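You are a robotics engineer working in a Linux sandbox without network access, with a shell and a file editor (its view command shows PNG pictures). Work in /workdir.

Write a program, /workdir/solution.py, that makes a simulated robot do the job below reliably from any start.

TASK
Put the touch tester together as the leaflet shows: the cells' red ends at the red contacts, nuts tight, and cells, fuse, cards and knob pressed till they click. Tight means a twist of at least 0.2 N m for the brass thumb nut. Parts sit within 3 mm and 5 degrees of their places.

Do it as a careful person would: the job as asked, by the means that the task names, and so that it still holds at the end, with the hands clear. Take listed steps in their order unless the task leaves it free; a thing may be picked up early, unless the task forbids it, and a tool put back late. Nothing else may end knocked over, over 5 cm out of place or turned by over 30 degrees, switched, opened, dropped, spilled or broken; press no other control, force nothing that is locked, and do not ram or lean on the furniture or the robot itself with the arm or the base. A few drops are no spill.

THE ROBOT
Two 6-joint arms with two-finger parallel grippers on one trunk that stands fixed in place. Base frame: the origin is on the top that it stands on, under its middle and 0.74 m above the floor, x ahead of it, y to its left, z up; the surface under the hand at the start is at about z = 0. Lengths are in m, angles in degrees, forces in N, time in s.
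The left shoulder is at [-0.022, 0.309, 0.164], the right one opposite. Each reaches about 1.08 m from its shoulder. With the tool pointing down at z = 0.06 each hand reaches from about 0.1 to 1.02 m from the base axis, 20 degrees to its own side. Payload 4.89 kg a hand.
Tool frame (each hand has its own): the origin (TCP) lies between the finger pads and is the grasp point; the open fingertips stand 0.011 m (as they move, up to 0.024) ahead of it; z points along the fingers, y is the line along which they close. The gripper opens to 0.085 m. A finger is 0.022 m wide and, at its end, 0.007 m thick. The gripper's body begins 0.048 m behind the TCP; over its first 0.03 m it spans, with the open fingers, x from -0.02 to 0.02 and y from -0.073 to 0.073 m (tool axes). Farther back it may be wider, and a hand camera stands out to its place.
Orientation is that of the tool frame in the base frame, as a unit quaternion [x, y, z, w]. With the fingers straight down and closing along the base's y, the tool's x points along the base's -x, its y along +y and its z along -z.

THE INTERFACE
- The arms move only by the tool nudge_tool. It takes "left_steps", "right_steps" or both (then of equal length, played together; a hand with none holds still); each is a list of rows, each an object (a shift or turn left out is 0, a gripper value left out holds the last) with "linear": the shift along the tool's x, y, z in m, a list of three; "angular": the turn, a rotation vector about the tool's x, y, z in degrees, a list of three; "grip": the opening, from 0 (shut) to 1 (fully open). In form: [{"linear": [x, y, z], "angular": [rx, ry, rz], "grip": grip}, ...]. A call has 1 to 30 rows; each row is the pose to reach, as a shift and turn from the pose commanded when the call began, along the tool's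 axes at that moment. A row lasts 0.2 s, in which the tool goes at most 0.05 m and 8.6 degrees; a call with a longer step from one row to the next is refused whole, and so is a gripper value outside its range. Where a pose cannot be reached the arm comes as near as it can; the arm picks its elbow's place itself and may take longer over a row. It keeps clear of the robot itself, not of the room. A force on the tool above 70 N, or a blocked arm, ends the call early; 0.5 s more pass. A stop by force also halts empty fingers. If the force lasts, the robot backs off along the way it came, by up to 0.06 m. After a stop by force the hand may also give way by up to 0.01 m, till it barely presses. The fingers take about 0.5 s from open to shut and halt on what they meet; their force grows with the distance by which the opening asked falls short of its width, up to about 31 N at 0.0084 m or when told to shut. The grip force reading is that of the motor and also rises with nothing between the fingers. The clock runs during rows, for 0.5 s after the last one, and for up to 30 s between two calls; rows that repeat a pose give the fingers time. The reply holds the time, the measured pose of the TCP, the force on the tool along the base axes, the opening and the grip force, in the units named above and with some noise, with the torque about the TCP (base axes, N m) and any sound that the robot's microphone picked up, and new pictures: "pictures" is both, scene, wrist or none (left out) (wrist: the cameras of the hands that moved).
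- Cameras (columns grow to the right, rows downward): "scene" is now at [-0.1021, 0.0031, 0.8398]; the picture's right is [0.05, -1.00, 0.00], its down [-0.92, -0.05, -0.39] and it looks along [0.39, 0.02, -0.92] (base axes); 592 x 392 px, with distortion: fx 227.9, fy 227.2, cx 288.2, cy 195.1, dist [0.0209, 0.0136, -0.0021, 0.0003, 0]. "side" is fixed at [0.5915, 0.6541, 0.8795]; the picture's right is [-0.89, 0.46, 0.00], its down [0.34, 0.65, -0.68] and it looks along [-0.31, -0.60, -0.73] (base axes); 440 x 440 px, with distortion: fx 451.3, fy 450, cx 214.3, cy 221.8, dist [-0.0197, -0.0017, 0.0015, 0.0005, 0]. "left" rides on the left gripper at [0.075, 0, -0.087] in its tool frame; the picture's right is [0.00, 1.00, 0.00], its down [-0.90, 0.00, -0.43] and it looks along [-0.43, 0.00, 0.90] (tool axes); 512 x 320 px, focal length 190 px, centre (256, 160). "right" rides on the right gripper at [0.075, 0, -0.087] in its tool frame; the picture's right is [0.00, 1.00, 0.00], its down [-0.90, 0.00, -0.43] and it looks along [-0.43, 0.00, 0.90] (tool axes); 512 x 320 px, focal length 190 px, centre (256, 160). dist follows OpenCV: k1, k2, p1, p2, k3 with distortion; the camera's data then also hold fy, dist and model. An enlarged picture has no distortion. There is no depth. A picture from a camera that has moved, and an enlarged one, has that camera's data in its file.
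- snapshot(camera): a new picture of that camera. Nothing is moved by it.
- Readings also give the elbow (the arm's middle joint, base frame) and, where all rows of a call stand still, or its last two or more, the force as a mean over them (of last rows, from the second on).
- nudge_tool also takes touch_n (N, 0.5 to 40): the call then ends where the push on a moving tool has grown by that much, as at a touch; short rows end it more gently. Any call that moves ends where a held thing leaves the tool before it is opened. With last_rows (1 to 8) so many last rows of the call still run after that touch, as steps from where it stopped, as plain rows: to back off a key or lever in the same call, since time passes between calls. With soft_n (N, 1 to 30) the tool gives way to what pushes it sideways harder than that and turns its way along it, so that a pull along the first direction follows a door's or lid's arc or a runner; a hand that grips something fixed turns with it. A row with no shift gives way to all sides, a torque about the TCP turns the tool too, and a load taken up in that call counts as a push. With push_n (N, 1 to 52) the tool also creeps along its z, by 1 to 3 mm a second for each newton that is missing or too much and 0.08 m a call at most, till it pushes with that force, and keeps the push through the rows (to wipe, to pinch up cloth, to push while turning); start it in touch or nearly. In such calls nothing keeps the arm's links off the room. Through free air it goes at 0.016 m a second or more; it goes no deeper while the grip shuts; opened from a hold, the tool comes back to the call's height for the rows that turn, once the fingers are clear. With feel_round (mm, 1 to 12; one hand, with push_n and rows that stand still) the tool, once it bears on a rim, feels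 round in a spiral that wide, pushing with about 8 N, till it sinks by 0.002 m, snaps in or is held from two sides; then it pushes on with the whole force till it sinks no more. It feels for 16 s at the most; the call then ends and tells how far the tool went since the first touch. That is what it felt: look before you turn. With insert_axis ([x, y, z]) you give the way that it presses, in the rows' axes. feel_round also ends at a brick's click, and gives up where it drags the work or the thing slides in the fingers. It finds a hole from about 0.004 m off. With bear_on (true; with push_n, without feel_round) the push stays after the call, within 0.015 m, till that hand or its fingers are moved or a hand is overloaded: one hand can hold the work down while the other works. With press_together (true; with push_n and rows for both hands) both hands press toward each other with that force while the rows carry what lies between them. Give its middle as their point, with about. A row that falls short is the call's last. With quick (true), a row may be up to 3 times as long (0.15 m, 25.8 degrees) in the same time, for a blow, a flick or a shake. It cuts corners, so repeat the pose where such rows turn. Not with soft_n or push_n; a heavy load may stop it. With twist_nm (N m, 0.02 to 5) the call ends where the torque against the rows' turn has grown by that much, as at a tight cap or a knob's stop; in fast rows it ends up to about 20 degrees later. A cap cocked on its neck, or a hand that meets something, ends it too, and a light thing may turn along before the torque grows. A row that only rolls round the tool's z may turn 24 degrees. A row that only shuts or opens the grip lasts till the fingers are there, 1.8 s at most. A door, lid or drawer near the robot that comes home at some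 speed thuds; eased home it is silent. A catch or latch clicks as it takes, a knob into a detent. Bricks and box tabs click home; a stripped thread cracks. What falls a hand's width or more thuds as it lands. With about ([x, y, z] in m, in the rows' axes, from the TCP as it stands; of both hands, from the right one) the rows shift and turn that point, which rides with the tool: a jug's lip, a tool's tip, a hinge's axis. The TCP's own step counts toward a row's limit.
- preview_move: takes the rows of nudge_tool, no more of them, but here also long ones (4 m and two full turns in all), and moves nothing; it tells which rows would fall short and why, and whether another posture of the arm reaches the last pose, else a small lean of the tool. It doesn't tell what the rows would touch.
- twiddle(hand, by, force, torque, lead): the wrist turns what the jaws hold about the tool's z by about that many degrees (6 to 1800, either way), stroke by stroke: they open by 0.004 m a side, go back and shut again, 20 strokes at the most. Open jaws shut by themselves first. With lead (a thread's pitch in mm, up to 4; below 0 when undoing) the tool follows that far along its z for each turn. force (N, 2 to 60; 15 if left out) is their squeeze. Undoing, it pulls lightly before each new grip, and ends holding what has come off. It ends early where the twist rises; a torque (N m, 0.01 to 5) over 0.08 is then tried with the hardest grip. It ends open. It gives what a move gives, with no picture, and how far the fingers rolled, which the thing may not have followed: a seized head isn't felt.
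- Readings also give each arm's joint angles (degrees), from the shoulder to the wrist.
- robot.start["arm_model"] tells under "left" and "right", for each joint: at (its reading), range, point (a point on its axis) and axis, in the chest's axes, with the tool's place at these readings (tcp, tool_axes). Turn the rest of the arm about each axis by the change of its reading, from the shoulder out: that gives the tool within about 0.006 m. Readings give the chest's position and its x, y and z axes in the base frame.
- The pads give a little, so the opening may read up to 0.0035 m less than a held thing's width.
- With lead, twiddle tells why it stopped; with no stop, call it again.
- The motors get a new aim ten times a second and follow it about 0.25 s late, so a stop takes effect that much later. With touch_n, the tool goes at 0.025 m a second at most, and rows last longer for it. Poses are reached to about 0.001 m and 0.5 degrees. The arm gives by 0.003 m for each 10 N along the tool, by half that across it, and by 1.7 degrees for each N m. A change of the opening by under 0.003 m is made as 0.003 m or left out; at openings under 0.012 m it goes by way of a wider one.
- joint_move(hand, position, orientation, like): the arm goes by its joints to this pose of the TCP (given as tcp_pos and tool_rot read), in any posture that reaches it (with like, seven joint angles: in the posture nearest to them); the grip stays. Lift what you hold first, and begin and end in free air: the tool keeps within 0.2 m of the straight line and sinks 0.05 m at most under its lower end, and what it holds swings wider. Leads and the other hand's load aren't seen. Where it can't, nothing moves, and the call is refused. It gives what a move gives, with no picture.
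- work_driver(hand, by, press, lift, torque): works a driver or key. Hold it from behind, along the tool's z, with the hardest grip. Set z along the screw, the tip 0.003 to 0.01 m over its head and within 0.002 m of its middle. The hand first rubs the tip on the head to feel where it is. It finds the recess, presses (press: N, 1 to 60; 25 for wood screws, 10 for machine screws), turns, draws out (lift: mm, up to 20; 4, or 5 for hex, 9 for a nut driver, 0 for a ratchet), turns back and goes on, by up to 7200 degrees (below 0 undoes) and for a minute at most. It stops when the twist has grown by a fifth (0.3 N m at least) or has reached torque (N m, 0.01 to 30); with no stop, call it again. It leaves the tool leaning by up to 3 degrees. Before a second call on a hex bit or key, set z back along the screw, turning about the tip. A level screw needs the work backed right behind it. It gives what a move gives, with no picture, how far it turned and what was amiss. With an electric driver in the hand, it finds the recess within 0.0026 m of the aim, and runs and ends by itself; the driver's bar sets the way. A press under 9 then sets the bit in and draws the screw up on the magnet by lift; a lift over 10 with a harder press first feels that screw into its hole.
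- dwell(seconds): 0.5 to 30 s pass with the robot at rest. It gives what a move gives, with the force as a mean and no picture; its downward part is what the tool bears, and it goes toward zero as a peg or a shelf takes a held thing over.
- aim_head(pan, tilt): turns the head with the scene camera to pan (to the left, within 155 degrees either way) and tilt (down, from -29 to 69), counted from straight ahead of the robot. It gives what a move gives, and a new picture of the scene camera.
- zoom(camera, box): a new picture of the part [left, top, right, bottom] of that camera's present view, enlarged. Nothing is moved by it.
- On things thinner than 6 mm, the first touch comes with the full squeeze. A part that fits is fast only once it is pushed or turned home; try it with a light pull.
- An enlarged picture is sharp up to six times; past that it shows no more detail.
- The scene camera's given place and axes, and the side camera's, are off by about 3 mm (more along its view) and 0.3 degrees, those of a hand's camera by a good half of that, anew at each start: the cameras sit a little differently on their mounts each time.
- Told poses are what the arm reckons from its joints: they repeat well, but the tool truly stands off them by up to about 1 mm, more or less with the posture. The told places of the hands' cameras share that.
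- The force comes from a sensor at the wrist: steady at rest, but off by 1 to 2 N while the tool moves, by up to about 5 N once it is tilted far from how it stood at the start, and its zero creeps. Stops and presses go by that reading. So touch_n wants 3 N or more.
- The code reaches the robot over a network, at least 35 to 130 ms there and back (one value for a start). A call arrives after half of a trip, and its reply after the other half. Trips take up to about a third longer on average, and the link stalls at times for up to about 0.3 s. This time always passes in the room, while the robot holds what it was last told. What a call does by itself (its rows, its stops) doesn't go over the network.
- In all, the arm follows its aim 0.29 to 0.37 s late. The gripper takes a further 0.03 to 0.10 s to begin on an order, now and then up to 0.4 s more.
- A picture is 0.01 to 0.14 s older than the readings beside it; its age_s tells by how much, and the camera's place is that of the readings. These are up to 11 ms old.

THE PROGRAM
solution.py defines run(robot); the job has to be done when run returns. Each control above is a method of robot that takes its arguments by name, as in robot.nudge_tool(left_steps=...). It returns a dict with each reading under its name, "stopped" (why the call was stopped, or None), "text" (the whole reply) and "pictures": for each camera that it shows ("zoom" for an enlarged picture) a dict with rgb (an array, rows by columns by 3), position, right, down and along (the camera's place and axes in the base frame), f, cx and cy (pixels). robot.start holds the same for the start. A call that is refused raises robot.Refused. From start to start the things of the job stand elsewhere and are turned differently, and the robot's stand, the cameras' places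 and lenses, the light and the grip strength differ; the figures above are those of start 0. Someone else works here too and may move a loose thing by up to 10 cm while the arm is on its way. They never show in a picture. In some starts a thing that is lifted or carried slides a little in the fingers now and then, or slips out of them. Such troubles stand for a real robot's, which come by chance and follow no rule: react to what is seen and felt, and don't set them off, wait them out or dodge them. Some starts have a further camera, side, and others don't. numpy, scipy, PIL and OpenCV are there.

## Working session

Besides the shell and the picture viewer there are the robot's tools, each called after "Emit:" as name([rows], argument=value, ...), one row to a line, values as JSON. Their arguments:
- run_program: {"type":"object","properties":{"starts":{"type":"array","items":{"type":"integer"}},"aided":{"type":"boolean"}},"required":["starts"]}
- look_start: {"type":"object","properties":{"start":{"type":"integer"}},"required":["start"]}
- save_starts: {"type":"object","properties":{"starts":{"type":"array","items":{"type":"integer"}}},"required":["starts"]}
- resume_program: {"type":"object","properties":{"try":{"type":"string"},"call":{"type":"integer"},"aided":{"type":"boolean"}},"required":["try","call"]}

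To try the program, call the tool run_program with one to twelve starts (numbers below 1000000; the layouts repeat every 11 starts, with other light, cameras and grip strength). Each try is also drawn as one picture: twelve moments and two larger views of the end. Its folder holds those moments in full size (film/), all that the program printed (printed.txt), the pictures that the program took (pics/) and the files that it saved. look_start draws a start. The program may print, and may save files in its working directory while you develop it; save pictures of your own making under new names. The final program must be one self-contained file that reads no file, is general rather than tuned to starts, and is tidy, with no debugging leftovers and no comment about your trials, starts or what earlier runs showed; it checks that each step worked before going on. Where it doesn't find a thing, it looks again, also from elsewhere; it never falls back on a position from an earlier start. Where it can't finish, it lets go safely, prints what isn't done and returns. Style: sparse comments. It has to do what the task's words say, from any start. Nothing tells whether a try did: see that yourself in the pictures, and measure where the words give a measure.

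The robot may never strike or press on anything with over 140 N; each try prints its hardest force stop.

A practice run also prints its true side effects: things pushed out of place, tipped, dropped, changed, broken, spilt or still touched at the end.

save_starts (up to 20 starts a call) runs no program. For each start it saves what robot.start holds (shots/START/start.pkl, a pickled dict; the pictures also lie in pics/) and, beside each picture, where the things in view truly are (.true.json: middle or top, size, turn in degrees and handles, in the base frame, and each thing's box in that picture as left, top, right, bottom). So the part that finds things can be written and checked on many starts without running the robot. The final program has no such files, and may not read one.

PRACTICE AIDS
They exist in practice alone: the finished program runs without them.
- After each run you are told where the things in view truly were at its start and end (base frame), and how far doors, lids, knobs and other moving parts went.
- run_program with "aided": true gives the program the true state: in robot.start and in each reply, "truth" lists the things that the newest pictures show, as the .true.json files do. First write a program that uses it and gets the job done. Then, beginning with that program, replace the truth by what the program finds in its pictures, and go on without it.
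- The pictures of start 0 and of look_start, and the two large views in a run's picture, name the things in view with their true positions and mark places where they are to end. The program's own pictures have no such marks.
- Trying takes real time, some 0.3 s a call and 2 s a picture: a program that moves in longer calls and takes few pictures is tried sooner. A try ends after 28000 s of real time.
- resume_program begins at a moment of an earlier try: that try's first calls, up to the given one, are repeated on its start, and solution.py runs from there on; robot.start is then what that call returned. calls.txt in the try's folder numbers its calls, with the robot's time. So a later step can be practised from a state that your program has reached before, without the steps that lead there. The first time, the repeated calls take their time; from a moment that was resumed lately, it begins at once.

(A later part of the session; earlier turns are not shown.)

View /workdir/v/m.png

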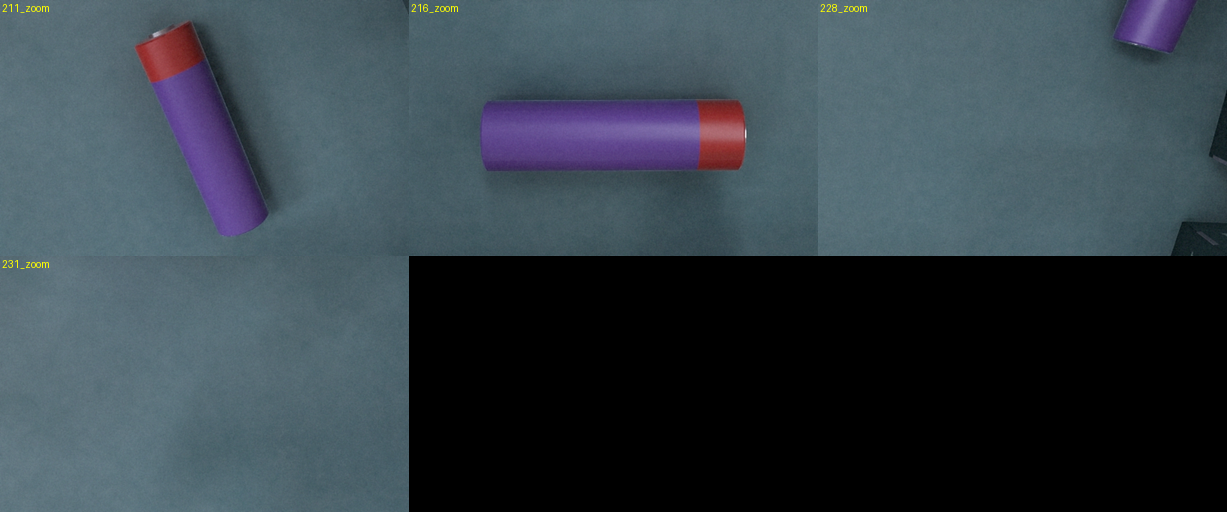

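```bash
cd /workdir; cat src/f_plan.py
```

```text
# ---------------------------------------------------------------- grips and seats

RISE = 0.05
STAGING, AWKWARD = 45, 55
TILTS = (0, 10, -10, 20, -20, 30, -30, 38, -38, 45, 52, 60)
PAD = np.array([p for p in grid([0, *np.arange(-11, 11.1, 0.5)], [0], np.arange(0, -37.5, -0.5))
                if math.hypot(max(abs(p[0]) - 6.5, 0), max(p[2] + 4.5, 0)) < 4.6])


class Grip:
    """The tool's pose in a part's frame. The pads close along `closing` round `centre`, reach `depth` past it
    along `inward`, and are tilted about the closing line; a positive tilt has the camera on the upper side.
    `give` is how much narrower the part may become by turning between them."""

    def __init__(self, closing, inward, centre, depth, width, cost, tilt, give=0.0):
        level = frame(inward, np.cross(closing, inward))
        pad = PAD @ rot(EY * tilt).T
        pad[:, 2] += depth - pad[:, 2].max()
        section = pad[np.abs(pad[:, 2]) < 0.6, 0]
        pad[:, 0] -= (section.min() + section.max()) / 2
        R = level @ rot(EY * tilt)
        self.T = at(*(centre + level @ pad[0] - R[:, 2] * tip(width)), R)
        self.centre, self.width, self.cost = centre * MM, width, cost + max(0.1 * tilt, -0.4 * tilt)
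        self.least, self.sound = max(0.4 * (width - give), width - give - 4), True

    def holds(self, arm):
        return self.least < arm.width < self.width + 2

    def askew(self, width):
        """What is left of the grip once the part has shifted in it; it will only do for laying it down."""
        grip = copy.copy(self)
        grip.least, grip.width, grip.sound = 0.5, max(width, self.width), False
        return grip


def grips(*specs, tilts=TILTS):
    return [Grip(closing * k, inward, np.array(centre, float), depth, width, cost, tilt)
            for closing, inwards, centre, depth, width, cost in specs
            for inward in inwards for k in (1, -1) for tilt in tilts]


def makeshifts(thing):
    """Grips from above, all round a thing as it lies, that will do for taking it elsewhere."""
    shape, R = thing.kind.shape, thing.T[:3, :3]
    ends = shape.points[shape.ends.T] - shape.middle
    points = np.linspace(*ends, 16).reshape(-1, 3) @ R.T / MM
    frames = [rot(EZ * (heading(R[:, np.argmin(np.abs(R[2]))]) + yaw)) for yaw in np.arange(0, 180, 7.5)]
    for offset in (0, 2, -2, 4, -4, 8, -8, 14, -14, 22, -22):
        slices = [[p[np.abs(p[:, 0] - offset) < half] for half in (7, 11)] for p in points @ frames]
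        widths = np.array([np.ptp(p[:, 1]) if len(p) and p[:, 0].min() < offset < p[:, 0].max() else 99 for p, _ in slices])
        settled = widths
        for k in (1, -1) * 8:
            settled = np.where(np.roll(widths, k) < widths + 0.05, np.minimum(settled, np.roll(settled, k)), settled)
        for axes, (p, wider), width, give in zip(R.T @ frames, slices, widths, widths - settled):
            # Between slanting sides the thing would be squeezed out.
            if width < 78 and max(wider[:, 1].max() - p[:, 1].max(), p[:, 1].min() - wider[:, 1].min()) < 1.1:
                sides = [p[np.abs(p[:, 1] - y) < 0.7] for y in (p[:, 1].min(), p[:, 1].max())]
                level, top = min(side[:, 2].mean() for side in sides), min(side[:, 2].max() for side in sides)
                deep = level - np.clip(level - points[:, 2].min() - 0.3, 0.7, 3)
                for bottom, k, tilt in itertools.product((deep, top - 4.5) if top > deep + 5.5 else (deep,), (1, -1), (0, 20, -20, 38)):
                    depth = np.clip(level - bottom, 0.7, 3)
                    centre = shape.middle / MM + axes @ (offset, np.mean([side[:, 1].mean() for side in sides]), bottom + depth)
                    cost = 20 + 15 * (bottom > deep) + abs(offset) + 3 * give
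                    yield Grip(k * axes[:, 1], -axes[:, 2], centre, depth, width, cost, tilt, give)


def fingertips(thing):
    """Places for the shut fingers just over the top of a thing as it lies."""
    R = thing.T[:3, :3]
    points = thing.kind.shape.points @ R.T / MM
    crown = points[points[:, 2] > points[:, 2].max() - 1]
    top = (crown.min(0) + crown.max(0)) / 2 * (1, 1, 0) + EZ * (points[:, 2].max() + 2)
    for yaw, shift, tilt in itertools.product(range(0, 360, 30), [EZ * 0, *ring(0, 0, 4, 0, 4), EX * 7, EX * -7], (0, 20, -20)):
        axes = rot(EZ * (heading(R[:, np.argmin(np.abs(R[2]))]) + yaw))
        yield Grip(R.T @ axes[:, 1], -R[2], R.T @ (top + axes @ shift), 0, 0, 2 * np.linalg.norm(shift), tilt)


class Fitting:
    """How a kind of part is held and put in; lengths are given in millimetres.

    turns: leave it as it is. lying: how it is laid down. aslant: attitudes from which it topples to lie so.
    giving, taking: grips for passing it from hand to hand.
    hover, entry, inside: heights above its seat at which it is clear of the tester, meets its mouth, and is surely in.
    asides: shifts of the hand that show the seat. top: where it is pressed. push: the force that leads it in."""

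    def __init__(self, grips, turns, lying, hover, entry, inside, top=None, giving=(), taking=(),
                 asides=((-30, 32), (-30, -32)), push=10.0, aslant=()):
        self.grips, self.turns, self.lying, self.giving, self.taking = grips, turns, lying, giving, taking
        self.hover, self.entry, self.inside, self.top = hover * MM, entry * MM, inside * MM, top and top * MM
        self.asides, self.push, self.aslant = asides, push, aslant


ASLANT = [rot(EY * 28) @ R for R in (EDGEWAYS, HEADLONG, np.eye(3))]
FITTINGS = {
    "board": Fitting(grips((EY, [-EZ], (6, 0, 8), 4.5, 38.1, 0), (EY, [-EZ], (-22, 0, 8), 4.5, 38.1, 25),
                           (EX, [-EZ], (6, 0, 8), 3.5, 9.1, 15)),
                     turns(EZ, [0]), at(), 52, 7, 3.5, asides=((0, 25), (0, -25))),
    "cell": Fitting(grips((EY, [-EZ], (0, 0, 0), 6, 18, 0), (EY, [-EZ], (0, 0, 0), 3.5, 18, 10),
                          (EY, [-EZ], (16, 0, 0), 5, 18, 20), (EY, [-EZ], (-16, 0, 0), 5, 18, 20),
                          (EY, [-EZ], (25, 0, 0), 4, 18, 35), (EY, [-EZ], (-25, 0, 0), 4, 18, 35),
                          (EY, [-EZ], (0, 0, 0), 1.8, 18, 45)),
                    turns(EX, range(0, 360, 15)), at(z=9), 55, 15, 7.5, top=9, aslant=[rot(EY * 62), rot(EY * -62)]),
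    "fuse": Fitting(grips((EY, [EX, -EX], (0, 0, 13.7), 2, 19, 0), (EY, [-EZ, EZ], (0, 0, 13.7), 4, 19, 0),
                          (EX, [-EZ, EZ], (0, 0, 13.7), 2, 4.6, 0), (EX, [EY, -EY], (0, 0, 14.5), 3, 4.6, 5),
                          (EZ, [EX, -EX], (0, 0, 9.9), 2.6, 19.85, 15)),
                    turns(EZ, (0, 180)), at(z=2.3, R=SIDEWAYS), 57, 8, 7, top=19.85, push=14, aslant=ASLANT,
                    giving=grips((EY, [EX, -EX], (0, 0, 2), 2.1, 19, 0), tilts=[0])
                    + grips((EY, [EZ], (0, 0, 10), 3, 19, 0), (EY, [EZ], (0, 0, 2), 2.2, 15, 20)),
                    taking=grips((EX, [-EZ], (0, 0, 17), 2.6, 4.6, 0), tilts=[0])),
    "cover": Fitting(grips((EY, [-EZ], (0, -30, 22.5), 17, 11.6, 0), (EX, [-EZ], (0, -30, 18), 12.5, 64, 40)),
                     turns(EZ, [0]), at(), 34, 16, 6, asides=((0, 100), (0, -100), (-110, 0))),
    "nut": Fitting(grips((EY, [-EZ], (0, 0, 9.5), 5.5, 25.4, 0)), turns(EZ, range(0, 360, 15)), at(), 30, 12.5, 8.5,
                   giving=grips((EY, [EZ], (0, 0, 7.5), 2.5, 25.4, 0))
                   + grips((EY, [EX], (0, 0, -2), 4, 25.4, 0), tilts=[0]),
                   taking=grips((EX, [-EZ], (0, 0, 10.5), 3, 25.4, 0), tilts=[0])),
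    "card": Fitting(grips((EX, [-EZ], (0, 0, 34), 6, 8.1, 0), (EX, [EY, -EY, EZ], (0, 0, 35), 4, 8.1, 20),
                          (EY, [-EZ, EZ], (0, 0, 34), 6, 30, 20), (EY, [EX, -EX], (0, 0, 34), 3, 30, 20)),
                    turns(EZ, (0, 180)), at(z=4.05, R=SIDEWAYS), 55, 19, 9, top=42, push=14, aslant=ASLANT,
                    giving=grips((EY, [EX, -EX], (0, 0, 22), 3, 30, 0), (EY, [EX, -EX], (0, 0, 10), 3, 30, 10), tilts=[0]),
                    taking=grips((EX, [-EZ], (0, 0, 38), 3, 8.1, 0), tilts=[0])),
    "knob": Fitting(grips((EY, [-EZ], (0, 0, 9), 5, 21.7, 0)), turns(EZ, range(0, 360, 20)), at(), 35, 11, 9, top=16, push=14,
                    giving=grips((EY, [EZ], (0, 0, 4), 2.7, 21.7, 0))
                    + grips((EY, [EX], (0, 0, -4.5), 4, 21.7, 0), tilts=[0]),
                    taking=grips((EX, [-EZ], (0, 0, 12), 3, 21.7, 0), tilts=[0]))}


def fitting(thing):
    return FITTINGS[thing.kind.name.split()[-1]]


def pad_points(width):
    """Points on the fingers' ends, in the tool frame."""
    rim = [(x, 0) for x in (0, 3.3, 6.5)] + [(8.2, 0.35), (9.7, 1.3), (10.65, 2.8)] + [(11, z) for z in range(5, 36, 5)]
    points = [(x, y, z) for x, z in rim for y in (0, 3.3, 6.6)]
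    points += [(x, y, z) for x in (0, 3.5, 7) for y, z in ((11.55, 6.4), (13.55, 11.4), (13.55, 18), (13.55, 25))]
    points = np.array(points) * (1, 1, -1) + (0, width / 2, tip(width))
    return np.vstack([points * (i, j, 1) for i in (-1, 1) for j in (-1, 1)]) * MM


class Reach:
    """A way down to a part's pose with a grip: how awkward it is, the tool's pose there, and the opening."""

    def __init__(self, cost, T, opening, part):
        self.cost, self.T, self.opening, self.part = cost, T, opening, part


def covered(points, T, opening):
    """The share of some points that lie in the way of the fingers."""
    x, y, z = (apply(inv(T), points) / MM).T
    return np.mean((np.abs(x) < 11.5) & (np.abs(np.abs(y) - opening / 2 - 6.5) < 7.5) & (z < tip(opening) + 0.5))


def lean(T):
    return np.degrees(np.arccos(np.clip(-T[..., 2, 2], -1, 1)))


def reach(arm, thing, grip, places, rise, aboard=False):
    """The best way in which an arm can hold a thing by a grip at one of some poses, and go `rise` straight up."""
    places = np.array(places)
    tools = places @ grip.T
    columns = np.repeat(tools[:, None], 5, axis=1)
    columns[:, :, 2, 3] += (0, 0.005, 0.012, 0.025, rise)
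    joints = arm.chain.solve(columns).reshape(-1, 5, 6)
    spare = np.minimum(joints - LOWEST, HIGHEST - joints).min((1, 2))
    costs = lean(tools) * (1 if aboard else 0.4) + 60 * np.abs(tools[:, 2, 1]) + 0.03 * np.abs(joints[:, 0, 5])
    costs += 1.2 * np.maximum(0, 10 - spare) + 80 * max(0.0, math.dist(tools[0, :2, 3], arm.chain.base[:2]) - 0.62)
    good = (spare > 2) & (lean(tools) < 66) & (np.abs(tools[:, 2, 1]) < 0.55)
    best = None
    for k, play in itertools.product(np.argsort(np.where(good, costs, 1e9))[:good.sum()], (7, 4, 2.5)):
        cost, opening = costs[k] + 3 * (7 - play), min(grip.width + 2 * play, 85)
        if best and cost > best.cost - 1:
            continue
        pads = np.vstack([apply(T, pad_points(opening)) for T in columns[k, :3]] + [apply(tools[k], pad_points(grip.width))])
        tight = arm.room.distance(pads + EZ * 2 * MM, (thing, Room.RESTS, Room.TABLE)).min()
        if tight < 0.7 * MM or pads[:, 2].min() < -0.5 * MM or \
                Thing(thing.kind, places[k]).distance(pads[:len(pads) // 4]).min() < 0.5 * MM:
            continue
        own = arm.own_gaps(joints[k], opening, None, arm.other.at_home).min()
        links = arm.room_gaps(joints[k], opening, skip=(thing, Room.RESTS), pads=False).min()
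        tight = min(tight, links - 1 * MM)
        if tight > 0.7 * MM and own > 0:
            sunk = 0.0 if aboard else max(0.0, -arm.room.from_rests(pads).min())
            cost += 12 * np.maximum(0, 1 - np.array([tight / 0.004, own / 0.015, links / 0.012])).sum()
            cost += 20 * (sunk > 0) + 6 * sunk / MM + sum(200 * covered(bump, tools[k], opening) for bump in thing.bumps)
            if not best or cost < best.cost:
                best = Reach(cost, tools[k], opening, places[k])
    return best


class Plan:
    """One arm takes a thing and puts it at its seat, lays it down elsewhere, passes it on with the grip `meeting`,
    or slides it under its fingertips to the pose `slide`."""

    def __init__(self, arm, grip, take, put=None, staging=False, meeting=None, slide=None, cost=0.0):
        self.arm, self.grip, self.take, self.put = arm, grip, take, put
        self.staging, self.meeting, self.slide = staging, meeting, slide
        self.cost = cost + grip.cost + take.cost + (put.cost if put else 0)


class Planner:
    """Ways to get a thing to a seat; `tried` counts the vain tries by arm and by arm and grip."""

    def __init__(self, arms, thing, seat, tried):
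        self.arms, self.room, self.thing, self.how = arms, arms[0].room, thing, fitting(thing)
        self.seat, self.tried, self.puts = seat, tried, {}

    def put(self, arm, grip):
        if (arm, grip) not in self.puts:
            places = shifted(self.seat, EZ * self.how.inside / 2) @ self.how.turns
            places = places[lean(places @ grip.T) < 32]
            self.puts[arm, grip] = len(places) and reach(arm, self.thing, grip, places, self.how.hover, True)
        return self.puts[arm, grip]

    def take(self, arm, grip, T, turned=True):
        way = reach(arm, self.thing, grip, T @ self.how.turns if turned else [T], RISE)
        if way and T is self.thing.T:
            way.cost += 12 * self.tried[arm, grip] + 20 * self.tried[arm]
        return way

    def direct(self, T):
        plans = []
        for grip, arm in itertools.product(sorted(self.how.grips, key=lambda g: g.cost), self.arms):
            if grip.cost + lean(self.seat @ self.how.turns @ grip.T).min() < min([p.cost for p in plans], default=1e9) + 5:
                take = self.put(arm, grip) and self.take(arm, grip, T)
                if take:
                    plans.append(Plan(arm, grip, take, self.put(arm, grip)))
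        return plans

    def passed(self, T):
        plans = []
        for arm, grip in itertools.product(self.arms, self.how.giving):
            take = self.take(arm, grip, T)
            for second in self.how.taking if take else ():
                put = self.put(arm.other, second)
                if put and apart(grip, second):
                    plans.append(Plan(arm, grip, take, put, meeting=second, cost=20))
        return plans

    def spots(self, lying):
        """Poses in which the thing could lie clear of everything, the handiest first."""
        thing = self.thing
        lying = shifted(lying, -apply(lying, thing.kind.shape.middle) * (1, 1, 0))
        corners = apply(lying, thing.kind.shape.points)
        footprint = grid(*[np.linspace(corners[:, k].min(), corners[:, k].max(), 7) for k in (0, 1)], [0.01])
        poses = np.array([flat(p, yaw) for p in grid(np.arange(0.03, 0.43, 0.03), np.arange(-0.45, 0.5, 0.03), [0])
                          for yaw in range(0, 360, 30)])
        clear = self.room.read(self.room.vacant(thing), placed(poses, footprint)).min(1)
        radii = np.array([np.linalg.norm((poses[:, :3, 3] - arm.chain.base)[:, :2], axis=1) for arm in self.arms])
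        costs = np.maximum(0, 0.33 - radii.min(0)) + np.maximum(0, poses[:, 0, 3] - 0.35) - np.minimum(clear, 0.06)
        costs += 0.05 * np.linalg.norm(poses[:, :3, 3] - thing.middle, axis=1) + 0.02 * np.random.default_rng(0).random(len(costs))
        return poses[np.argsort(np.where(clear > 0.008, costs, 9))[:min(40, np.sum(clear > 0.008))]] @ lying

    def takes(self, T):
        """Ways to take the thing up, whatever is to follow."""
        plans = [Plan(arm, grip, take, staging=True) for arm in self.arms for grip in self.how.grips
                 if (take := self.take(arm, grip, T))]
        chance = np.random.default_rng(self.tried.total())
        for grip in sorted(makeshifts(self.thing), key=lambda g: g.cost + 3 * self.tried.total() * chance.random()):
            if sum(plan.cost < grip.cost + 25 for plan in plans) > 7:
                break
            pads = apply(T @ grip.T, pad_points(grip.width + 5)) + EZ * 2 * MM
            if self.room.distance(pads, (self.thing, Room.RESTS, Room.TABLE)).min() > 0:
                plans += [Plan(arm, grip, take, staging=True) for arm in self.arms if (take := self.take(arm, grip, T, False))]
        return sorted(plans, key=lambda p: p.cost)

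    def staged(self, takes, limit):
        plans = []
        for spot in self.spots(self.how.lying) if takes else ():
            for first in takes[:12]:
                put = first.cost + STAGING < limit and self.take(first.arm, first.grip, shifted(spot, EZ * 0.3 * MM))
                onward = put and min(self.direct(spot) + self.passed(spot), key=lambda p: p.cost, default=None)
                if onward:
                    plans.append(Plan(first.arm, first.grip, first.take, put, staging=True, cost=STAGING + onward.cost))
                if put:
                    break
            if len(plans) > 3:
                break
        return plans

    def berths(self, arm, grip):
        """Ways to lay down a thing that is held by a grip: as it should lie, aslant so that it topples, or anyhow."""
        kind = self.thing.kind
        aslant = [shifted(kind.grounded(R), EZ * 2 * MM) for R in self.how.aslant]
        anyhow = [kind.grounded(R) for R in [T[:3, :3] for T in kind.rests] + [DOWN @ grip.T[:3, :3].T]]
        for rest in [self.how.lying, *aslant, *anyhow]:
            yield from filter(None, (self.take(arm, grip, spot) for spot in self.spots(rest)))

    def slides(self):
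        """Ways to slide a small thing along its floor to where there is more room to grip it."""
        thing, T, middle = self.thing, self.thing.T, self.thing.middle
        floor = floor_under(middle, self.room.things)
        if not thing.kind.core or apply(T, thing.kind.hull)[:, 2].min() > floor + 2 * MM:
            return

        def room(poses, points, radii=0.0):
            points = placed(poses, points)
            points[..., 2] = np.maximum(points[..., 2], floor + 3.5 * MM)
            return (self.room.distance(points.reshape(-1, 3), (thing, Room.TABLE)).reshape(len(poses), -1) - radii).min(1)

        def elbowroom(grip):
            centres, radii = gripper_balls(grip.width + 5)
            return np.minimum(room(ends @ grip.T, pad_points(grip.width + 3)), room(ends @ grip.T, centres[14:], radii[14:]) - MM)

        moves = grid((0, 4, 8, 13, 19, 26, 35), heading(self.seat[:3, 0]) + np.arange(0, 360, 30), (0, 25, -25, 50, -50))
        if thing.kind.axis is not None and abs(T[2, :3] @ thing.kind.axis) < 0.5:  # it would roll from under the fingers
            moves = grid(range(0, 50, 2), heading(T[:3, :3] @ thing.kind.axis) + np.array([0, 180]), [0])
        ends = np.array([flat(middle + rot(EZ * a) @ EX * r * MM, turn) @ shifted(T, -middle) for r, a, turn in moves])
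        plain = sorted((grip for grip in makeshifts(thing) if lean(T @ grip.T) < 1), key=lambda g: g.cost)[:20:2]
        gains = np.max([np.zeros(len(ends)) - 1, *map(elbowroom, plain)], axis=0)
        good = gains > max(1.3 * MM, gains[0] + 1 * MM)
        costs = moves[:, 0] + 0.2 * np.abs(moves[:, 2]) - 10 * np.minimum(gains / MM, 3.4)
        paths = [between(T, ends[k], 12) for k in np.argsort(np.where(good, costs, 1e9))[:good.sum()]]
        paths = [path for path in paths if (gaps := room(path, thing.kind.shape.points)).min() > min(0, gaps[0]) - 0.5 * MM]
        for path, grip in itertools.product(paths[:8], sorted(fingertips(thing), key=lambda g: g.cost)):
            if room(path @ grip.T, pad_points(0) + EZ * MM).min() > 0.5 * MM:
                for arm in self.arms:
                    take, put = (reach(arm, thing, grip, [place], RISE) for place in path[[0, -1]])
                    if take and put and np.abs(np.diff(arm.chain.solve([take.T, put.T]), axis=0)).max() < 90:
                        yield Plan(arm, grip, take, put, slide=path[-1])

    def best(self):
        T = self.thing.T
        plans = self.direct(T)
        if min([p.cost for p in plans], default=1e9) > STAGING:
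            plans += self.passed(T)
        limit = min([p.cost for p in plans], default=1e9)
        if limit > STAGING + 30:
            takes = self.takes(T)
            plans = plans + self.staged(takes, limit - 15) or takes
        plan = min(plans, key=lambda p: p.cost, default=None)
        if plan is None or plan.grip.cost + plan.take.cost > AWKWARD + 25 * self.tried["slide"]:
            return min(itertools.islice(self.slides(), 8), key=lambda p: p.cost, default=plan)
        return plan


def apart(first, second):
    """Whether two hands can hold a thing at once."""
    between_tools = inv(first.T) @ second.T
    (a, ra), (b, rb) = gripper_balls(first.width + 8), gripper_balls(second.width + 8)
    gaps = np.linalg.norm(a[:, None] - apply(between_tools, b), axis=-1) - ra[:, None] - rb
    pads = finger_shape(first.width).distance(apply(between_tools, pad_points(second.width)))
    return pads.min() > 1.2 * MM and min(gaps[14:].min(), gaps[:, 14:].min()) > 3 * MM


def meetings(giver, held, grip):
    """Tool poses of both hands at which the giver's load can be taken over with a grip, the best first."""
    taker = giver.other
    toward = heading(giver.chain.base - taker.chain.base)
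    axes = [frame(rot(EZ * (toward + swing)) @ rot(EY * -tilt) @ -EZ, EX) @ rot(EZ * roll)
            for tilt in (20, 45, 70, 95) for swing in (-30, 0, 30) for roll in range(0, 360, 30)]
    spots = grid((0.22, 0.29, 0.36), np.arange(-0.2, 0.21, 0.1), (0.14, 0.2, 0.27))
    takers = np.array([pose(p, R) for p in spots for R in axes])
    givers = takers @ inv(grip.T) @ inv(held)
    paths = [np.stack([T, T @ at(z=-55)], 1) for T in (givers, takers)]
    joints = [arm.chain.solve(path).reshape(-1, 2, 6) for arm, path in zip((giver, taker), paths)]
    spare = np.min([np.minimum(q - LOWEST, HIGHEST - q).min((1, 2)) for q in joints], axis=0)
    costs = np.maximum(lean(givers), lean(takers)) + 2 * np.maximum(0, 20 - spare) + 200 * takers[:, 2, 3]
    costs += 20 * (giver.room.read(giver.room.bare, takers[:, :3, 3]) < 0.03)
    for k in np.argsort(np.where(spare > 4, costs, 1e9))[:min(300, np.sum(spare > 4))]:
        hands = list(zip((giver, taker), (q[k] for q in joints), (giver.width + 8, grip.width + 8)))
        bodies = [arm.body(q[:1], width) for arm, q, width in hands]
        if all(arm.own_gaps(q, width, None, body, True).min() > 0.004 and arm.room_gaps(q, width).min() > 0.02
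               for (arm, q, width), body in zip(hands, bodies[::-1])):
            yield givers[k], takers[k]
```

```bash
cd /workdir; cat src/g_work.py src/h_job.py
```

```text
# ---------------------------------------------------------------- handling the parts

SLIDES = ((0, 0, 0), (4, 0, 0), (-4, 0, 0), (0, 5, 0), (0, 0, 9), (0, 0, -9))


class Hands(Bench):
    """Takes, carries and lets go."""

    def sharpen(self, arm, thing):
        """A last look before a grip, from the posture that will take the thing."""
        view = self.study(arm, thing, thing.bounds(0.008))
        if not shows([view], thing.kind, thing.T):
            raise Setback(f"the {thing.kind.name} is no longer where it was")
        T, score = refine([view], thing.kind, thing.T, (3, 3, 0.1, 0.5, 0.5, 1.5), 1.8 * MM)
        if score > 0.25 and gap(T, thing.T)[0] < 4 * MM:
            thing.T = at_rest(thing.kind, T, self.others(thing))

    def close_on(self, arm, thing, grip):
        if arm.fingers(0) or not grip.holds(arm):
            thing.misses += arm.width < 1
            arm.fingers(min(grip.width + 14, 85))
            raise Setback(f"the {thing.kind.name} did not come between the pads")
        self.room.remove(thing, lifted=True)
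        thing.misses, thing.bumps, thing.balky = 0, [], False
        arm.load, arm.grasp = (thing, squared(inv(arm.T) @ thing.T, grip)), grip

    def take(self, arm, thing, grip, way):
        turn = inv(thing.T) @ way.part
        self.use(arm).fingers(way.opening)
        self.tried[arm, grip] += 1
        if not arm.go(shifted(way.T, EZ * RISE), [way.T]):
            self.tried[arm] += 1
            raise Setback(f"there is no way to the {thing.kind.name}")
        self.sharpen(arm, thing)
        thing.T = thing.T @ turn
        goal = thing.T @ grip.T
        try:
            arm.line(arm.sink(goal, (0.042, 0.034)), 0.004, hold=1, touch_n=6)
            if arm.T[2, 3] - goal[2, 3] > 2.5 * MM:
                ends = apply(arm.T, [p for p in pad_points(arm.width) if p[2] > (tip(arm.width) - 7) * MM])
                suspect = self.room.from_rests(ends) < 2 * MM
                thing.bumps.append(ends[suspect] if suspect.any() else ends)
                thing.doubts = max(0, thing.doubts) + 1
                raise Setback(f"the fingers met something beside the {thing.kind.name}")
            self.close_on(arm, thing, grip)
        finally:
            self.lift(arm)
        still_held(arm)

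    def slide(self, arm, thing, grip, end):
        """Slides a thing along its floor under the shut fingers."""
        start = thing.T @ grip.T
        self.use(arm).fingers(0)
        self.tried["slide"] += 1
        if not arm.go(shifted(start, EZ * RISE), [start]):
            raise Setback(f"there is no way to the {thing.kind.name}")
        arm.line(shifted(arm.sink(start, (0.03, 0.02)), -EZ * 0.006), 0.001, hold=1, touch_n=3)
        if abs(arm.T[2, 3] - start[2, 3] + 2 * MM) < 3 * MM:
            arm.line(shifted(pose(arm.T[:3, 3], arm.aim[:3, :3]), -EZ * 1.8 * MM), hold=1)
            start = arm.T
            arm.line(end @ inv(thing.T) @ arm.aim, 0.003, hold=1, touch_n=9)
            thing.T = arm.T @ inv(start) @ thing.T
        thing.doubts, thing.bumps = -2, []
        self.lift(arm)

    def lift(self, arm):
        """Goes straight up, or first a little aside where the load would catch on something."""
        start, options = arm.aim.copy(), [EZ * 0]
        if arm.load:
            options += [rot(EZ * a) @ EX * r for r in (0.008, 0.016, 0.028, 0.045) for a in range(0, 360, 30)]
        paths = [[shifted(start, EZ * z + k * aside) for z, k in ((0.012, 0), (0.018, 1), (RISE, 1), (0.09, 1))]
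                 for aside in options]

        def room(path):
            poses = np.vstack([straight(a, b, 0.008) for a, b in zip(path, path[1:])])
            if arm.load is None or not within_limits(arm.chain.solve(poses)).all():
                return -1.0
            points = arm.balls(poses, arm.width, arm.load)[0][:, -len(arm.load[0].kind.hull):]
            return min(0.005, self.room.distance(points.reshape(-1, 3), (Room.RESTS, Room.TABLE)).min())

        path = paths[0] if room(paths[0]) > 0.002 else max(paths, key=room)
        arm.play([T for a, b in zip([start] + path, path[:3]) for T in straight(a, b, 0.008)[1:]])

    def gauge(self, arm):
        """Looks how the load really sits between the pads, where it may have slid."""
        thing, held = still_held(arm)
        thing.T, kind = arm.T @ held, thing.kind
        view = arm.look(np.vstack([apply(thing.T, kind.hull) + (0, 0, z) for z in (0.004, -0.008)]), 1.2)
        pivot = pose(apply(held, arm.grasp.centre))
        fits = []
        for (x, z, turn), play in itertools.product(SLIDES, (0.05, 6) if kind.standing else [6]):
            start = view.tool @ pivot @ at(x, 0, z, rot(EY * turn)) @ inv(pivot) @ held
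            slack = (4, 0.3, 4, 0.5, play, 5 if len(kind.phases) > 1 else 0.5)
            T, score = refine([view], kind, start, slack, 1.5 * MM, view.tool[:3, :3], kind.shape)
            # A card is taken for turned only if that shows plainly, since it jams when it is set in askew.
            handicap = 0.03 * bool(x or z or turn) + 0.1 * bool(kind.standing and (turn or play > 1))
            fits.append((score * agreement([view], kind, T[None])[0] ** 0.3 - handicap, T))
        score, T = max(fits, key=lambda f: f[0])
        # One picture tells little about a shift along its line of sight, unless the thing has plainly slid.
        centre = apply(T, arm.grasp.centre)
        ray, slide = unit(centre - view.eye), centre - apply(view.tool @ held, arm.grasp.centre)
        trust = np.clip(np.linalg.norm(np.cross(slide, ray)) / (2.5 * MM), 0.25, 1)
        arm.load = (thing, inv(view.tool) @ shifted(T, -(1 - trust) * (slide @ ray) * ray))
        return score

    def pass_on(self, giver, grip):
        """The other hand takes the load over."""
        taker, (thing, held) = giver.other, giver.load
        opening = grip.width + 9
        taker.fingers(opening)
        for hold, meet in itertools.islice(meetings(giver, held, grip), 8):
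            if self.use(giver).go(hold) and taker.go(meet @ at(z=-55), [meet]):
                break
        else:
            raise Setback("the hands cannot meet")
        self.gauge(giver)
        thing.T, views = giver.T @ giver.load[1], []
        for side in (-28, 28):
            spot = meet @ at(0, side, -50)
            if taker.free(spot[None])[0]:
                taker.line(spot, hold=1)
                views.append(taker.look(thing.bounds(0.006), 1.1))
                views[-1].screens.append((finger_shape(giver.width), giver.T))
        T, score = refine(views, thing.kind, thing.T, (2, 2, 2, 1, 1, 1), 2 * MM, shape=thing.kind.shape)
        if score > 0.25 and gap(T, thing.T)[0] < 4 * MM:
            thing.T = T
        goal = pose((thing.T @ grip.T)[:3, 3], meet[:3, :3])
        taker.line(goal @ at(z=-22))
        taker.line(goal, 0.004, hold=1, touch_n=4)
        taker.fingers(0)
        if not grip.holds(taker):
            taker.fingers(opening)
            taker.line(meet @ at(z=-55))
            raise Setback(f"the {thing.kind.name} was missed in passing it on")
        taker.load, taker.grasp, giver.load = (thing, squared(inv(taker.T) @ thing.T, grip)), grip, None
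        giver.fingers(giver.width + 9)
        giver.line(giver.aim @ at(z=-55))
        self.use(taker)

    def let_go(self, arm, opening):
        thing, held = arm.load
        thing.T = arm.T @ held
        arm.fingers(opening)
        arm.load = None
        self.room.things.append(thing)

    def lay_down(self, arm, ways):
        """Puts the load on the mat by the first of some ways that is open."""
        thing = arm.load[0]
        self.use(arm)
        way = next((w for w in itertools.islice(filter(None, ways), 6) if arm.go(shifted(w.T, EZ * RISE), [w.T])), None)
        if way is None:
            raise Setback(f"there is nowhere to lay the {thing.kind.name} down")
        self.gauge(arm)
        goal = shifted(way.T, -EZ * apply(way.T @ arm.load[1], thing.kind.hull)[:, 2].min())
        arm.line(shifted(goal, EZ * 0.022), 0.008)
        arm.line(shifted(goal, -EZ * min(0.003, max(0.0, apply(goal, pad_points(arm.width))[:, 2].min()))), 0.0015, touch_n=4)
        still_held(arm)
        self.let_go(arm, way.opening)
        self.lift(arm)


def still_held(arm):
    if not arm.grasp.holds(arm):
        raise Setback(f"the {arm.load[0].kind.name} slipped out of the fingers")
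    return arm.load


def squared(held, grip):
    """Where a thing's pose in the tool frame ends up once the pads have centred it."""
    closing = held[:3, :3] @ grip.T[:3, 1]
    centre = apply(held, grip.centre)
    R = rot(np.degrees(np.cross(closing, EY))) @ held[:3, :3]
    return pose(centre * (1, 0, 1) - R @ grip.centre, R)


# ---------------------------------------------------------------- the assembly

STEPS = [("board", BOARD_SEAT), *[("cell", at(x, y, 21)) for x, y in CELL_BAYS], ("fuse", at(0, -52, 10)),
         ("cover", COVER_SEAT), *[("nut", at(x, y, DECK)) for x, y in STUDS],
         *[(colour + " card", at(x, 30, 20)) for colour, x in zip(CARD_COLOURS, SLOTS)], ("knob", at(*SHAFT, 41))]
ROUNDS = 16
TWIST, LEAST_TWIST = 0.3, 0.24


class Job(Hands):
    def __init__(self, robot):
        super().__init__(robot)
        self.chassis = self.worker = None
        self.unsure, self.pending = False, list(STEPS)

    def members(self):
        return [self.chassis] + [thing for thing in self.room.things if thing.seat is not None]

    def face(self):
        """The part by which the tester is recognised."""
        return next((thing for thing in self.members() if thing.kind.name == "cover"), self.chassis)

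    def move_tester(self, T):
        change = T @ inv(self.face().T)
        for thing in self.members():
            thing.T = change @ thing.T

    def planner(self, thing, seat):
        return Planner(self.arms, thing, self.chassis.T @ seat, self.tried)

    def fetch(self, thing, seat):
        """Returns the arm that holds the part ready, or None if it was only moved for a better grip."""
        plan = self.planner(thing, seat).best()
        if plan is None:
            thing.doubts += 1
            raise Setback(f"the {thing.kind.name} cannot be gripped where it lies")
        if plan.slide is not None:
            self.slide(plan.arm, thing, plan.grip, plan.slide)
            return None
        self.take(plan.arm, thing, plan.grip, plan.take)
        if plan.staging:
            self.lay_down(plan.arm, itertools.chain([plan.put], self.planner(thing, seat).berths(plan.arm, plan.grip)))
            return None
        if plan.meeting:
            self.pass_on(plan.arm, plan.meeting)
            return plan.arm.other
        return plan.arm

    def regard(self, arm, thing, seat, *subjects):
        """A picture of a part's seat and the tester round it."""
        points = apply(self.chassis.T @ seat, thing.kind.shape.middle * (1, 1, 0) + ring(0, 0, thing.kind.reach + 0.035, 0, 8))
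        return self.behold(arm, points, self.chassis, self.face(), *subjects)

    def register(self, views):
        """Sees exactly where the tester stands."""
        face = self.face()
        level = shifted(face.T, -EZ * self.chassis.T[2, 3])
        starts = [(face.T, 0.05)] if len(views) < 2 else [(level, 1.0), (level, 0.05)]
        fits = [fit(views, face.kind.shape, T, (3, 3, rise, 0.1, 0.1, 1), width) for T, rise in starts for width in (4, 9)]
        T, score = max(fits, key=lambda f: f[1] * (abs(f[0][2, 3] - level[2, 3]) < 1.3 * MM))
        if score < 0.35:
            self.unsure = True
            raise Setback("the tester is no longer where it was")
        self.move_tester(T)

    def find_tester(self):
        face, rest = self.face(), [t for t in self.room.things if t not in self.members()]
        for _ in range(3):
            arm = self.nearer(face.middle)[0]
            views = self.close_views(arm, face.middle, 0.27, arm.overview)
            for mark, T in locate(views, face.kind, rest, lambda p: math.dist(p[:2], face.middle[:2]) < 0.25, 2)[:1]:
                if mark > 0.2:
                    self.move_tester(flat(T[:3, 3] * (1, 1, 0) + EZ * face.T[2, 3], heading(T[:3, 0])))
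                    self.room.add(self.chassis, views)
                    self.unsure = False
                    return
            self.move_tester(self.search(face.kind, None, rest))
        raise Impasse("the tester cannot be made out")

    def aim_at(self, arm, way, seat):
        """Brings the load over the tester and looks past it at its seat."""
        thing, views = arm.load[0], []
        how, level = fitting(thing), frame(-EZ, way.T[:3, 0])
        for aside in (*how.asides, (0, 0)):
            spot = shifted(way.T, EZ * how.hover + level[:, :2] @ aside * MM)
            if len(views) < 2 and arm.go(spot):
                still_held(arm)
                views.append(self.regard(arm, thing, seat))
        if not views:
            raise Setback(f"there is no way to the seat of the {thing.kind.name}")
        self.register(views)
        if thing.kind.name in PIN_ENDS:
            T, score = fit(views, PIN_ENDS[thing.kind.name], self.chassis.T @ seat, (1.5, 1.5, 0.5, 0, 0, 0), 5)
            return inv(self.chassis.T) @ T if score > 0.4 and gap(T, self.chassis.T @ seat)[0] < 2 * MM else seat
        return seat

    def insert(self, arm, place):
        """Lowers the load into its seat; False if it came down on something else."""
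        thing = arm.load[0]
        how = fitting(thing)
        if not arm.go(shifted(place @ inv(arm.load[1]), EZ * how.hover)):
            raise Setback(f"there is no way to the seat of the {thing.kind.name}")
        arm.line(shifted(arm.aim, EZ * min(0.0, how.entry + 0.02 - how.hover)), 0.008, hold=1)
        self.gauge(arm)
        goal, arm.sounds = place @ inv(arm.load[1]), ""
        aim = arm.sink(goal, how.entry + np.array([0.014, 0.009, 0.004]))
        arm.line(shifted(aim, -EZ * 0.004), 0.0015, hold=1, touch_n=how.push)
        if how.inside < arm.T[2, 3] - goal[2, 3] < how.entry + 0.004 and arm.grasp.holds(arm):
            arm.play([arm.aim] * 4, push_n=how.push + 2, feel_round=3, insert_axis=(-arm.aim[2, :3]).tolist())
        still_held(arm)
        if arm.T[2, 3] - goal[2, 3] > how.inside:
            arm.line(shifted(arm.aim, EZ * (goal[2, 3] + how.hover - arm.aim[2, 3])), 0.006)
            return False
        return True

    def deliver(self, arm, seat):
        """Puts the load into its seat and lets go, or else lays it down again."""
        thing = arm.load[0]
        self.use(arm)
        for _ in range(3):
            way = arm.grasp.sound and self.planner(thing, seat).put(arm, arm.grasp)
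            if not way:
                break
            turn = pose(R=(inv(self.chassis.T @ seat) @ way.part)[:3, :3])
            exact = self.aim_at(arm, way, seat)
            if self.insert(arm, self.chassis.T @ exact @ turn):
                self.let_go(arm, way.opening)
                thing.seat, thing.T, thing.caught = seat, self.chassis.T @ exact, "snap" in arm.sounds
                arm.line(shifted(arm.aim, EZ * 0.035), 0.008)
                self.worker = arm
                return thing
        self.lay_down(arm, self.planner(thing, seat).berths(arm, arm.grasp))
        raise Setback(f"the {thing.kind.name} would not go into its seat")

    def observe(self, thing, views):
        """Where a part stands, as a pose in its seat's frame; None if it is not seen there."""
        kind = thing.kind
        screens = [[s for s in view.screens if s[1] is not thing.T] for view in views]
        if thing is not self.face():
            self.register(views)
        for view, others in zip(views, screens):
            view.screens = others + [(t.kind.shape, t.T) for t in {self.face()} - {thing}]
        seat, aside = self.chassis.T @ thing.seat, 2.0 if len(views) > 1 else 0.6
        T, score = max((refine(views, kind, shifted(seat, EZ * z), (aside, aside, 5, 2, 2, 5), 1.5 * MM)
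                        for z in (0.0, fitting(thing).inside * 0.7)), key=lambda f: f[1])
        return inv(seat) @ T if score > 0.25 and shows(views, kind, T) else None

    def sits(self, thing, seat):
        """Whether a part stands in its seat, if not yet all the way down."""
        how, place = fitting(thing), inv(self.chassis.T @ seat) @ thing.T
        if thing.caught:
            return np.linalg.norm(place[:3, 3]) < 0.02
        turned = min(gap(place, turn)[1] for turn in how.turns) if thing.kind.axis is None else \
            angle(place[:3, :3] @ thing.kind.axis, thing.kind.axis)
        return np.linalg.norm(place[:2, 3]) < 3 * MM and -3 * MM < place[2, 3] < how.inside + 1 * MM and \
            turned < min(8, 200 * MM / thing.kind.reach)

    def doubt(self, thing):
        """Takes a part for loose again, to be looked at first."""
        thing.seat, thing.doubts = None, -2
        raise Setback(f"the {thing.kind.name} does not seem to sit in its seat")

    def press(self, thing):
        """Presses a part home with shut fingers until it has clicked."""
        how, name = fitting(thing), thing.kind.name
        options = [(way.cost + grip.cost + 30 * (arm is not self.worker), arm, shifted(way.T, -EZ * 2 * MM))
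                   for grip in grips((EY, [-EZ], (0, 0, how.top / MM + 2), 0, 0, 0), tilts=(0, 15, -15, 28))
                   for arm in self.arms if (way := reach(arm, thing, grip, thing.T @ turns(EZ, range(0, 360, 15)), 0.04, True))]
        for _, arm, goal in sorted(options, key=lambda o: o[0])[:6]:
            self.use(arm).fingers(0)
            if arm.go(shifted(goal, EZ * 0.04), [goal]):
                break
        else:
            raise Setback(f"there is no way to press the {name}")
        self.worker, arm.sounds, goal = arm, "", inv(thing.T) @ goal
        self.register([self.regard(arm, thing, thing.seat)])
        goal = thing.T @ goal
        aim = arm.sink(goal, (0.028, 0.02))

        def feel_top():
            arm.line(shifted(aim, -EZ * 0.005), 0.001, hold=1, touch_n=4)
            return arm.T[2, 3] - goal[2, 3]

        height = feel_top()
        standing = -3.5 * MM < height < how.inside + 3 * MM
        for firm in (False, True, True) if standing else ():
            arm.line(shifted(aim, -EZ * 0.016), 0.002, touch_n=40)
            if firm:
                arm.play([arm.aim] * 12, push_n=52)
            thing.caught |= "snap" in arm.sounds
            arm.line(shifted(aim, EZ * (arm.T[2, 3] - goal[2, 3] + 0.006)), 0.005)
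            height = feel_top()
            if thing.caught and height < 1.8 * MM:
                break
        arm.line(shifted(aim, EZ * 0.04), 0.008)
        if not standing or height < -3.5 * MM:
            thing.misses += height < 0
            self.doubt(thing)
        if height > 2.2 * MM and not thing.caught:
            thing.balky = True
            self.doubt(thing)
        if height > 2.2 * MM:
            raise Setback(f"the {name} is not all the way home")
        return height

    def sweeps(self, thing):
        """Arms, upright tool poses on a nut's axis and the degrees that they can roll from there, the best first."""
        centre = apply(self.chassis.T @ thing.seat, (0, 0, (4 + tip(25.4)) * MM))
        poses = pose(centre, DOWN) @ turns(EZ, range(0, 360, 15))
        options = []
        for arm in self.arms:
            q = arm.chain.solve(poses)
            if np.isfinite(q).all():
                gaps = np.minimum(arm.own_gaps(q, 40, None, arm.other.at_home) + 0.004,
                                  arm.room_gaps(q, 40, skip=self.members(), pads=False) - 0.008)
                gaps[~within_limits(q)] = -1
                for start, stroke in itertools.product(range(24), (10, 6, 3)):
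                    window = np.arange(start - 3, start + stroke + 3) % 24
                    if gaps[window].min() > 0 and np.abs(np.diff(q[window, 5])).max() < 20:
                        worth = stroke + 100 * min(gaps[window].min(), 0.03) + 3 * (arm is self.worker)
                        options.append((worth - 0.002 * abs(q[window, 5].mean()), arm, poses[start], 15 * stroke))
        return [option[1:] for option in sorted(options, key=lambda o: -o[0])]

    def tighten(self, thing):
        """Runs a nut down its stud and tightens it."""
        for arm, start, stroke in self.sweeps(thing)[:8]:
            self.use(arm).fingers(36)
            if arm.go(shifted(start, EZ * 0.035), [start]):
                break
        else:
            raise Setback("there is no room to turn the nut")
        self.worker, start = arm, inv(self.chassis.T) @ start
        turn, twist, stops = 900 if stroke == 150 else stroke, TWIST, 0
        for turned in range(0, 10800, turn):
            views = []
            for roll in (min(stroke, 90), 0):
                arm.roll_to(shifted(self.chassis.T @ start, EZ * 0.035) @ pose(R=rot(EZ * roll)))
                views.append(self.regard(arm, thing, thing.seat))
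            place = self.observe(thing, views)
            if place is None:
                self.doubt(thing)
            thing.caught |= turned > 0 and place[2, 3] < 4.5 * MM
            # A nut that is upside down drops right down its stud, and one that is askew stays on top.
            if not thing.caught and (place[2, 3] < -2.7 * MM or turned >= 2700):
                thing.balky = True
                self.doubt(thing)
            stops *= place[2, 3] < 3.2 * MM
            if stops > 1:
                return
            goal = shifted(self.chassis.T @ start, self.chassis.T[:3, :3] @ np.clip(place[:3, 3], (-1, -1, 0), (1, 1, 0.007)))
            arm.line(arm.sink(goal, (0.025, 0.018)), 0.004, hold=1, touch_n=6)
            if "rose to the torque" in arm.call("twiddle", hand=arm.name, by=turn, torque=twist, lead=1.0)["text"]:
                stops += 1
            elif stops or turned >= 2700:  # the pads slip on the knurl
                twist = max(LEAST_TWIST, twist - 0.03 * turn / 900)
            arm.aim = arm.T.copy()
            arm.line(shifted(arm.aim, EZ * 0.03), 0.008, width=36)
        raise Impasse("the nut does not come tight on the cover")

    def finish(self, thing):
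        if fitting(thing).top:
            self.press(thing)
        elif thing.kind.name == "nut":
            self.tighten(thing)
        elif self.worker:
            place = self.observe(thing, [self.regard(self.worker, thing, thing.seat)])
            if place is None or np.linalg.norm(place[:3, 3]) > 2.8 * MM or gap(place, np.eye(4))[1] > 2.5:
                self.doubt(thing)

    def recover(self):
        """Notes what has left the fingers or shifted between them."""
        for arm in self.arms:
            arm.pause()
            if arm.load and arm.width <= 0.5:
                thing, held = arm.load
                self.last_seen[thing.kind.name] = apply(arm.T @ held, thing.kind.shape.middle)
                arm.load = None
            elif arm.load and not arm.grasp.holds(arm):
                arm.grasp = arm.grasp.askew(arm.width)

    def place(self, name, seat):
        """Gets a part into its seat and returns it; None if it has only been brought nearer to that."""
        arm = next((a for a in self.arms if a.load), None)
        if arm is None:
            thing = self.find(name, [shifted(self.chassis.T @ seat, EZ * z) for z in (0.002, 0.006)])
            if self.sits(thing, seat) and not thing.balky:
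                thing.seat, thing.T, self.worker = seat, self.chassis.T @ seat, None
                return thing
            arm = self.fetch(thing, seat)
        return arm and self.deliver(arm, seat)

    def install(self, name, seat):
        self.tried.clear()
        for _ in range(ROUNDS):
            try:
                if self.unsure:
                    self.find_tester()
                thing = next((t for t in self.room.things if t.seat is seat), None) or self.place(name, seat)
                if thing:
                    return self.finish(thing)
            except Setback as setback:
                print(f"Trying again: {setback}.")
                self.recover()
        raise Impasse(f"the {name} could not be fitted")

    def assemble(self):
        self.prepare()
        self.survey()
        self.chassis = self.find("chassis")
        while self.pending:
            self.install(*self.pending[0])
            self.pending.pop(0)

    def withdraw(self):
        """Lets go of anything still held and takes both hands away."""
        self.recover()
        for arm in self.arms * 2:
            try:
                if arm.load:
                    self.lay_down(arm, self.planner(arm.load[0], np.eye(4)).berths(arm, arm.grasp))
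                self.park(arm)
            except Setback as setback:
                print(f"In leaving: {setback}.")
                self.recover()


def run(robot):
    job = Job(robot)
    try:
        job.assemble()
    except (Impasse, Setback, robot.Refused) as trouble:
        print(f"Stopped: {trouble}. Not fitted: {', '.join(name for name, _ in job.pending)}.")
    job.withdraw()
```

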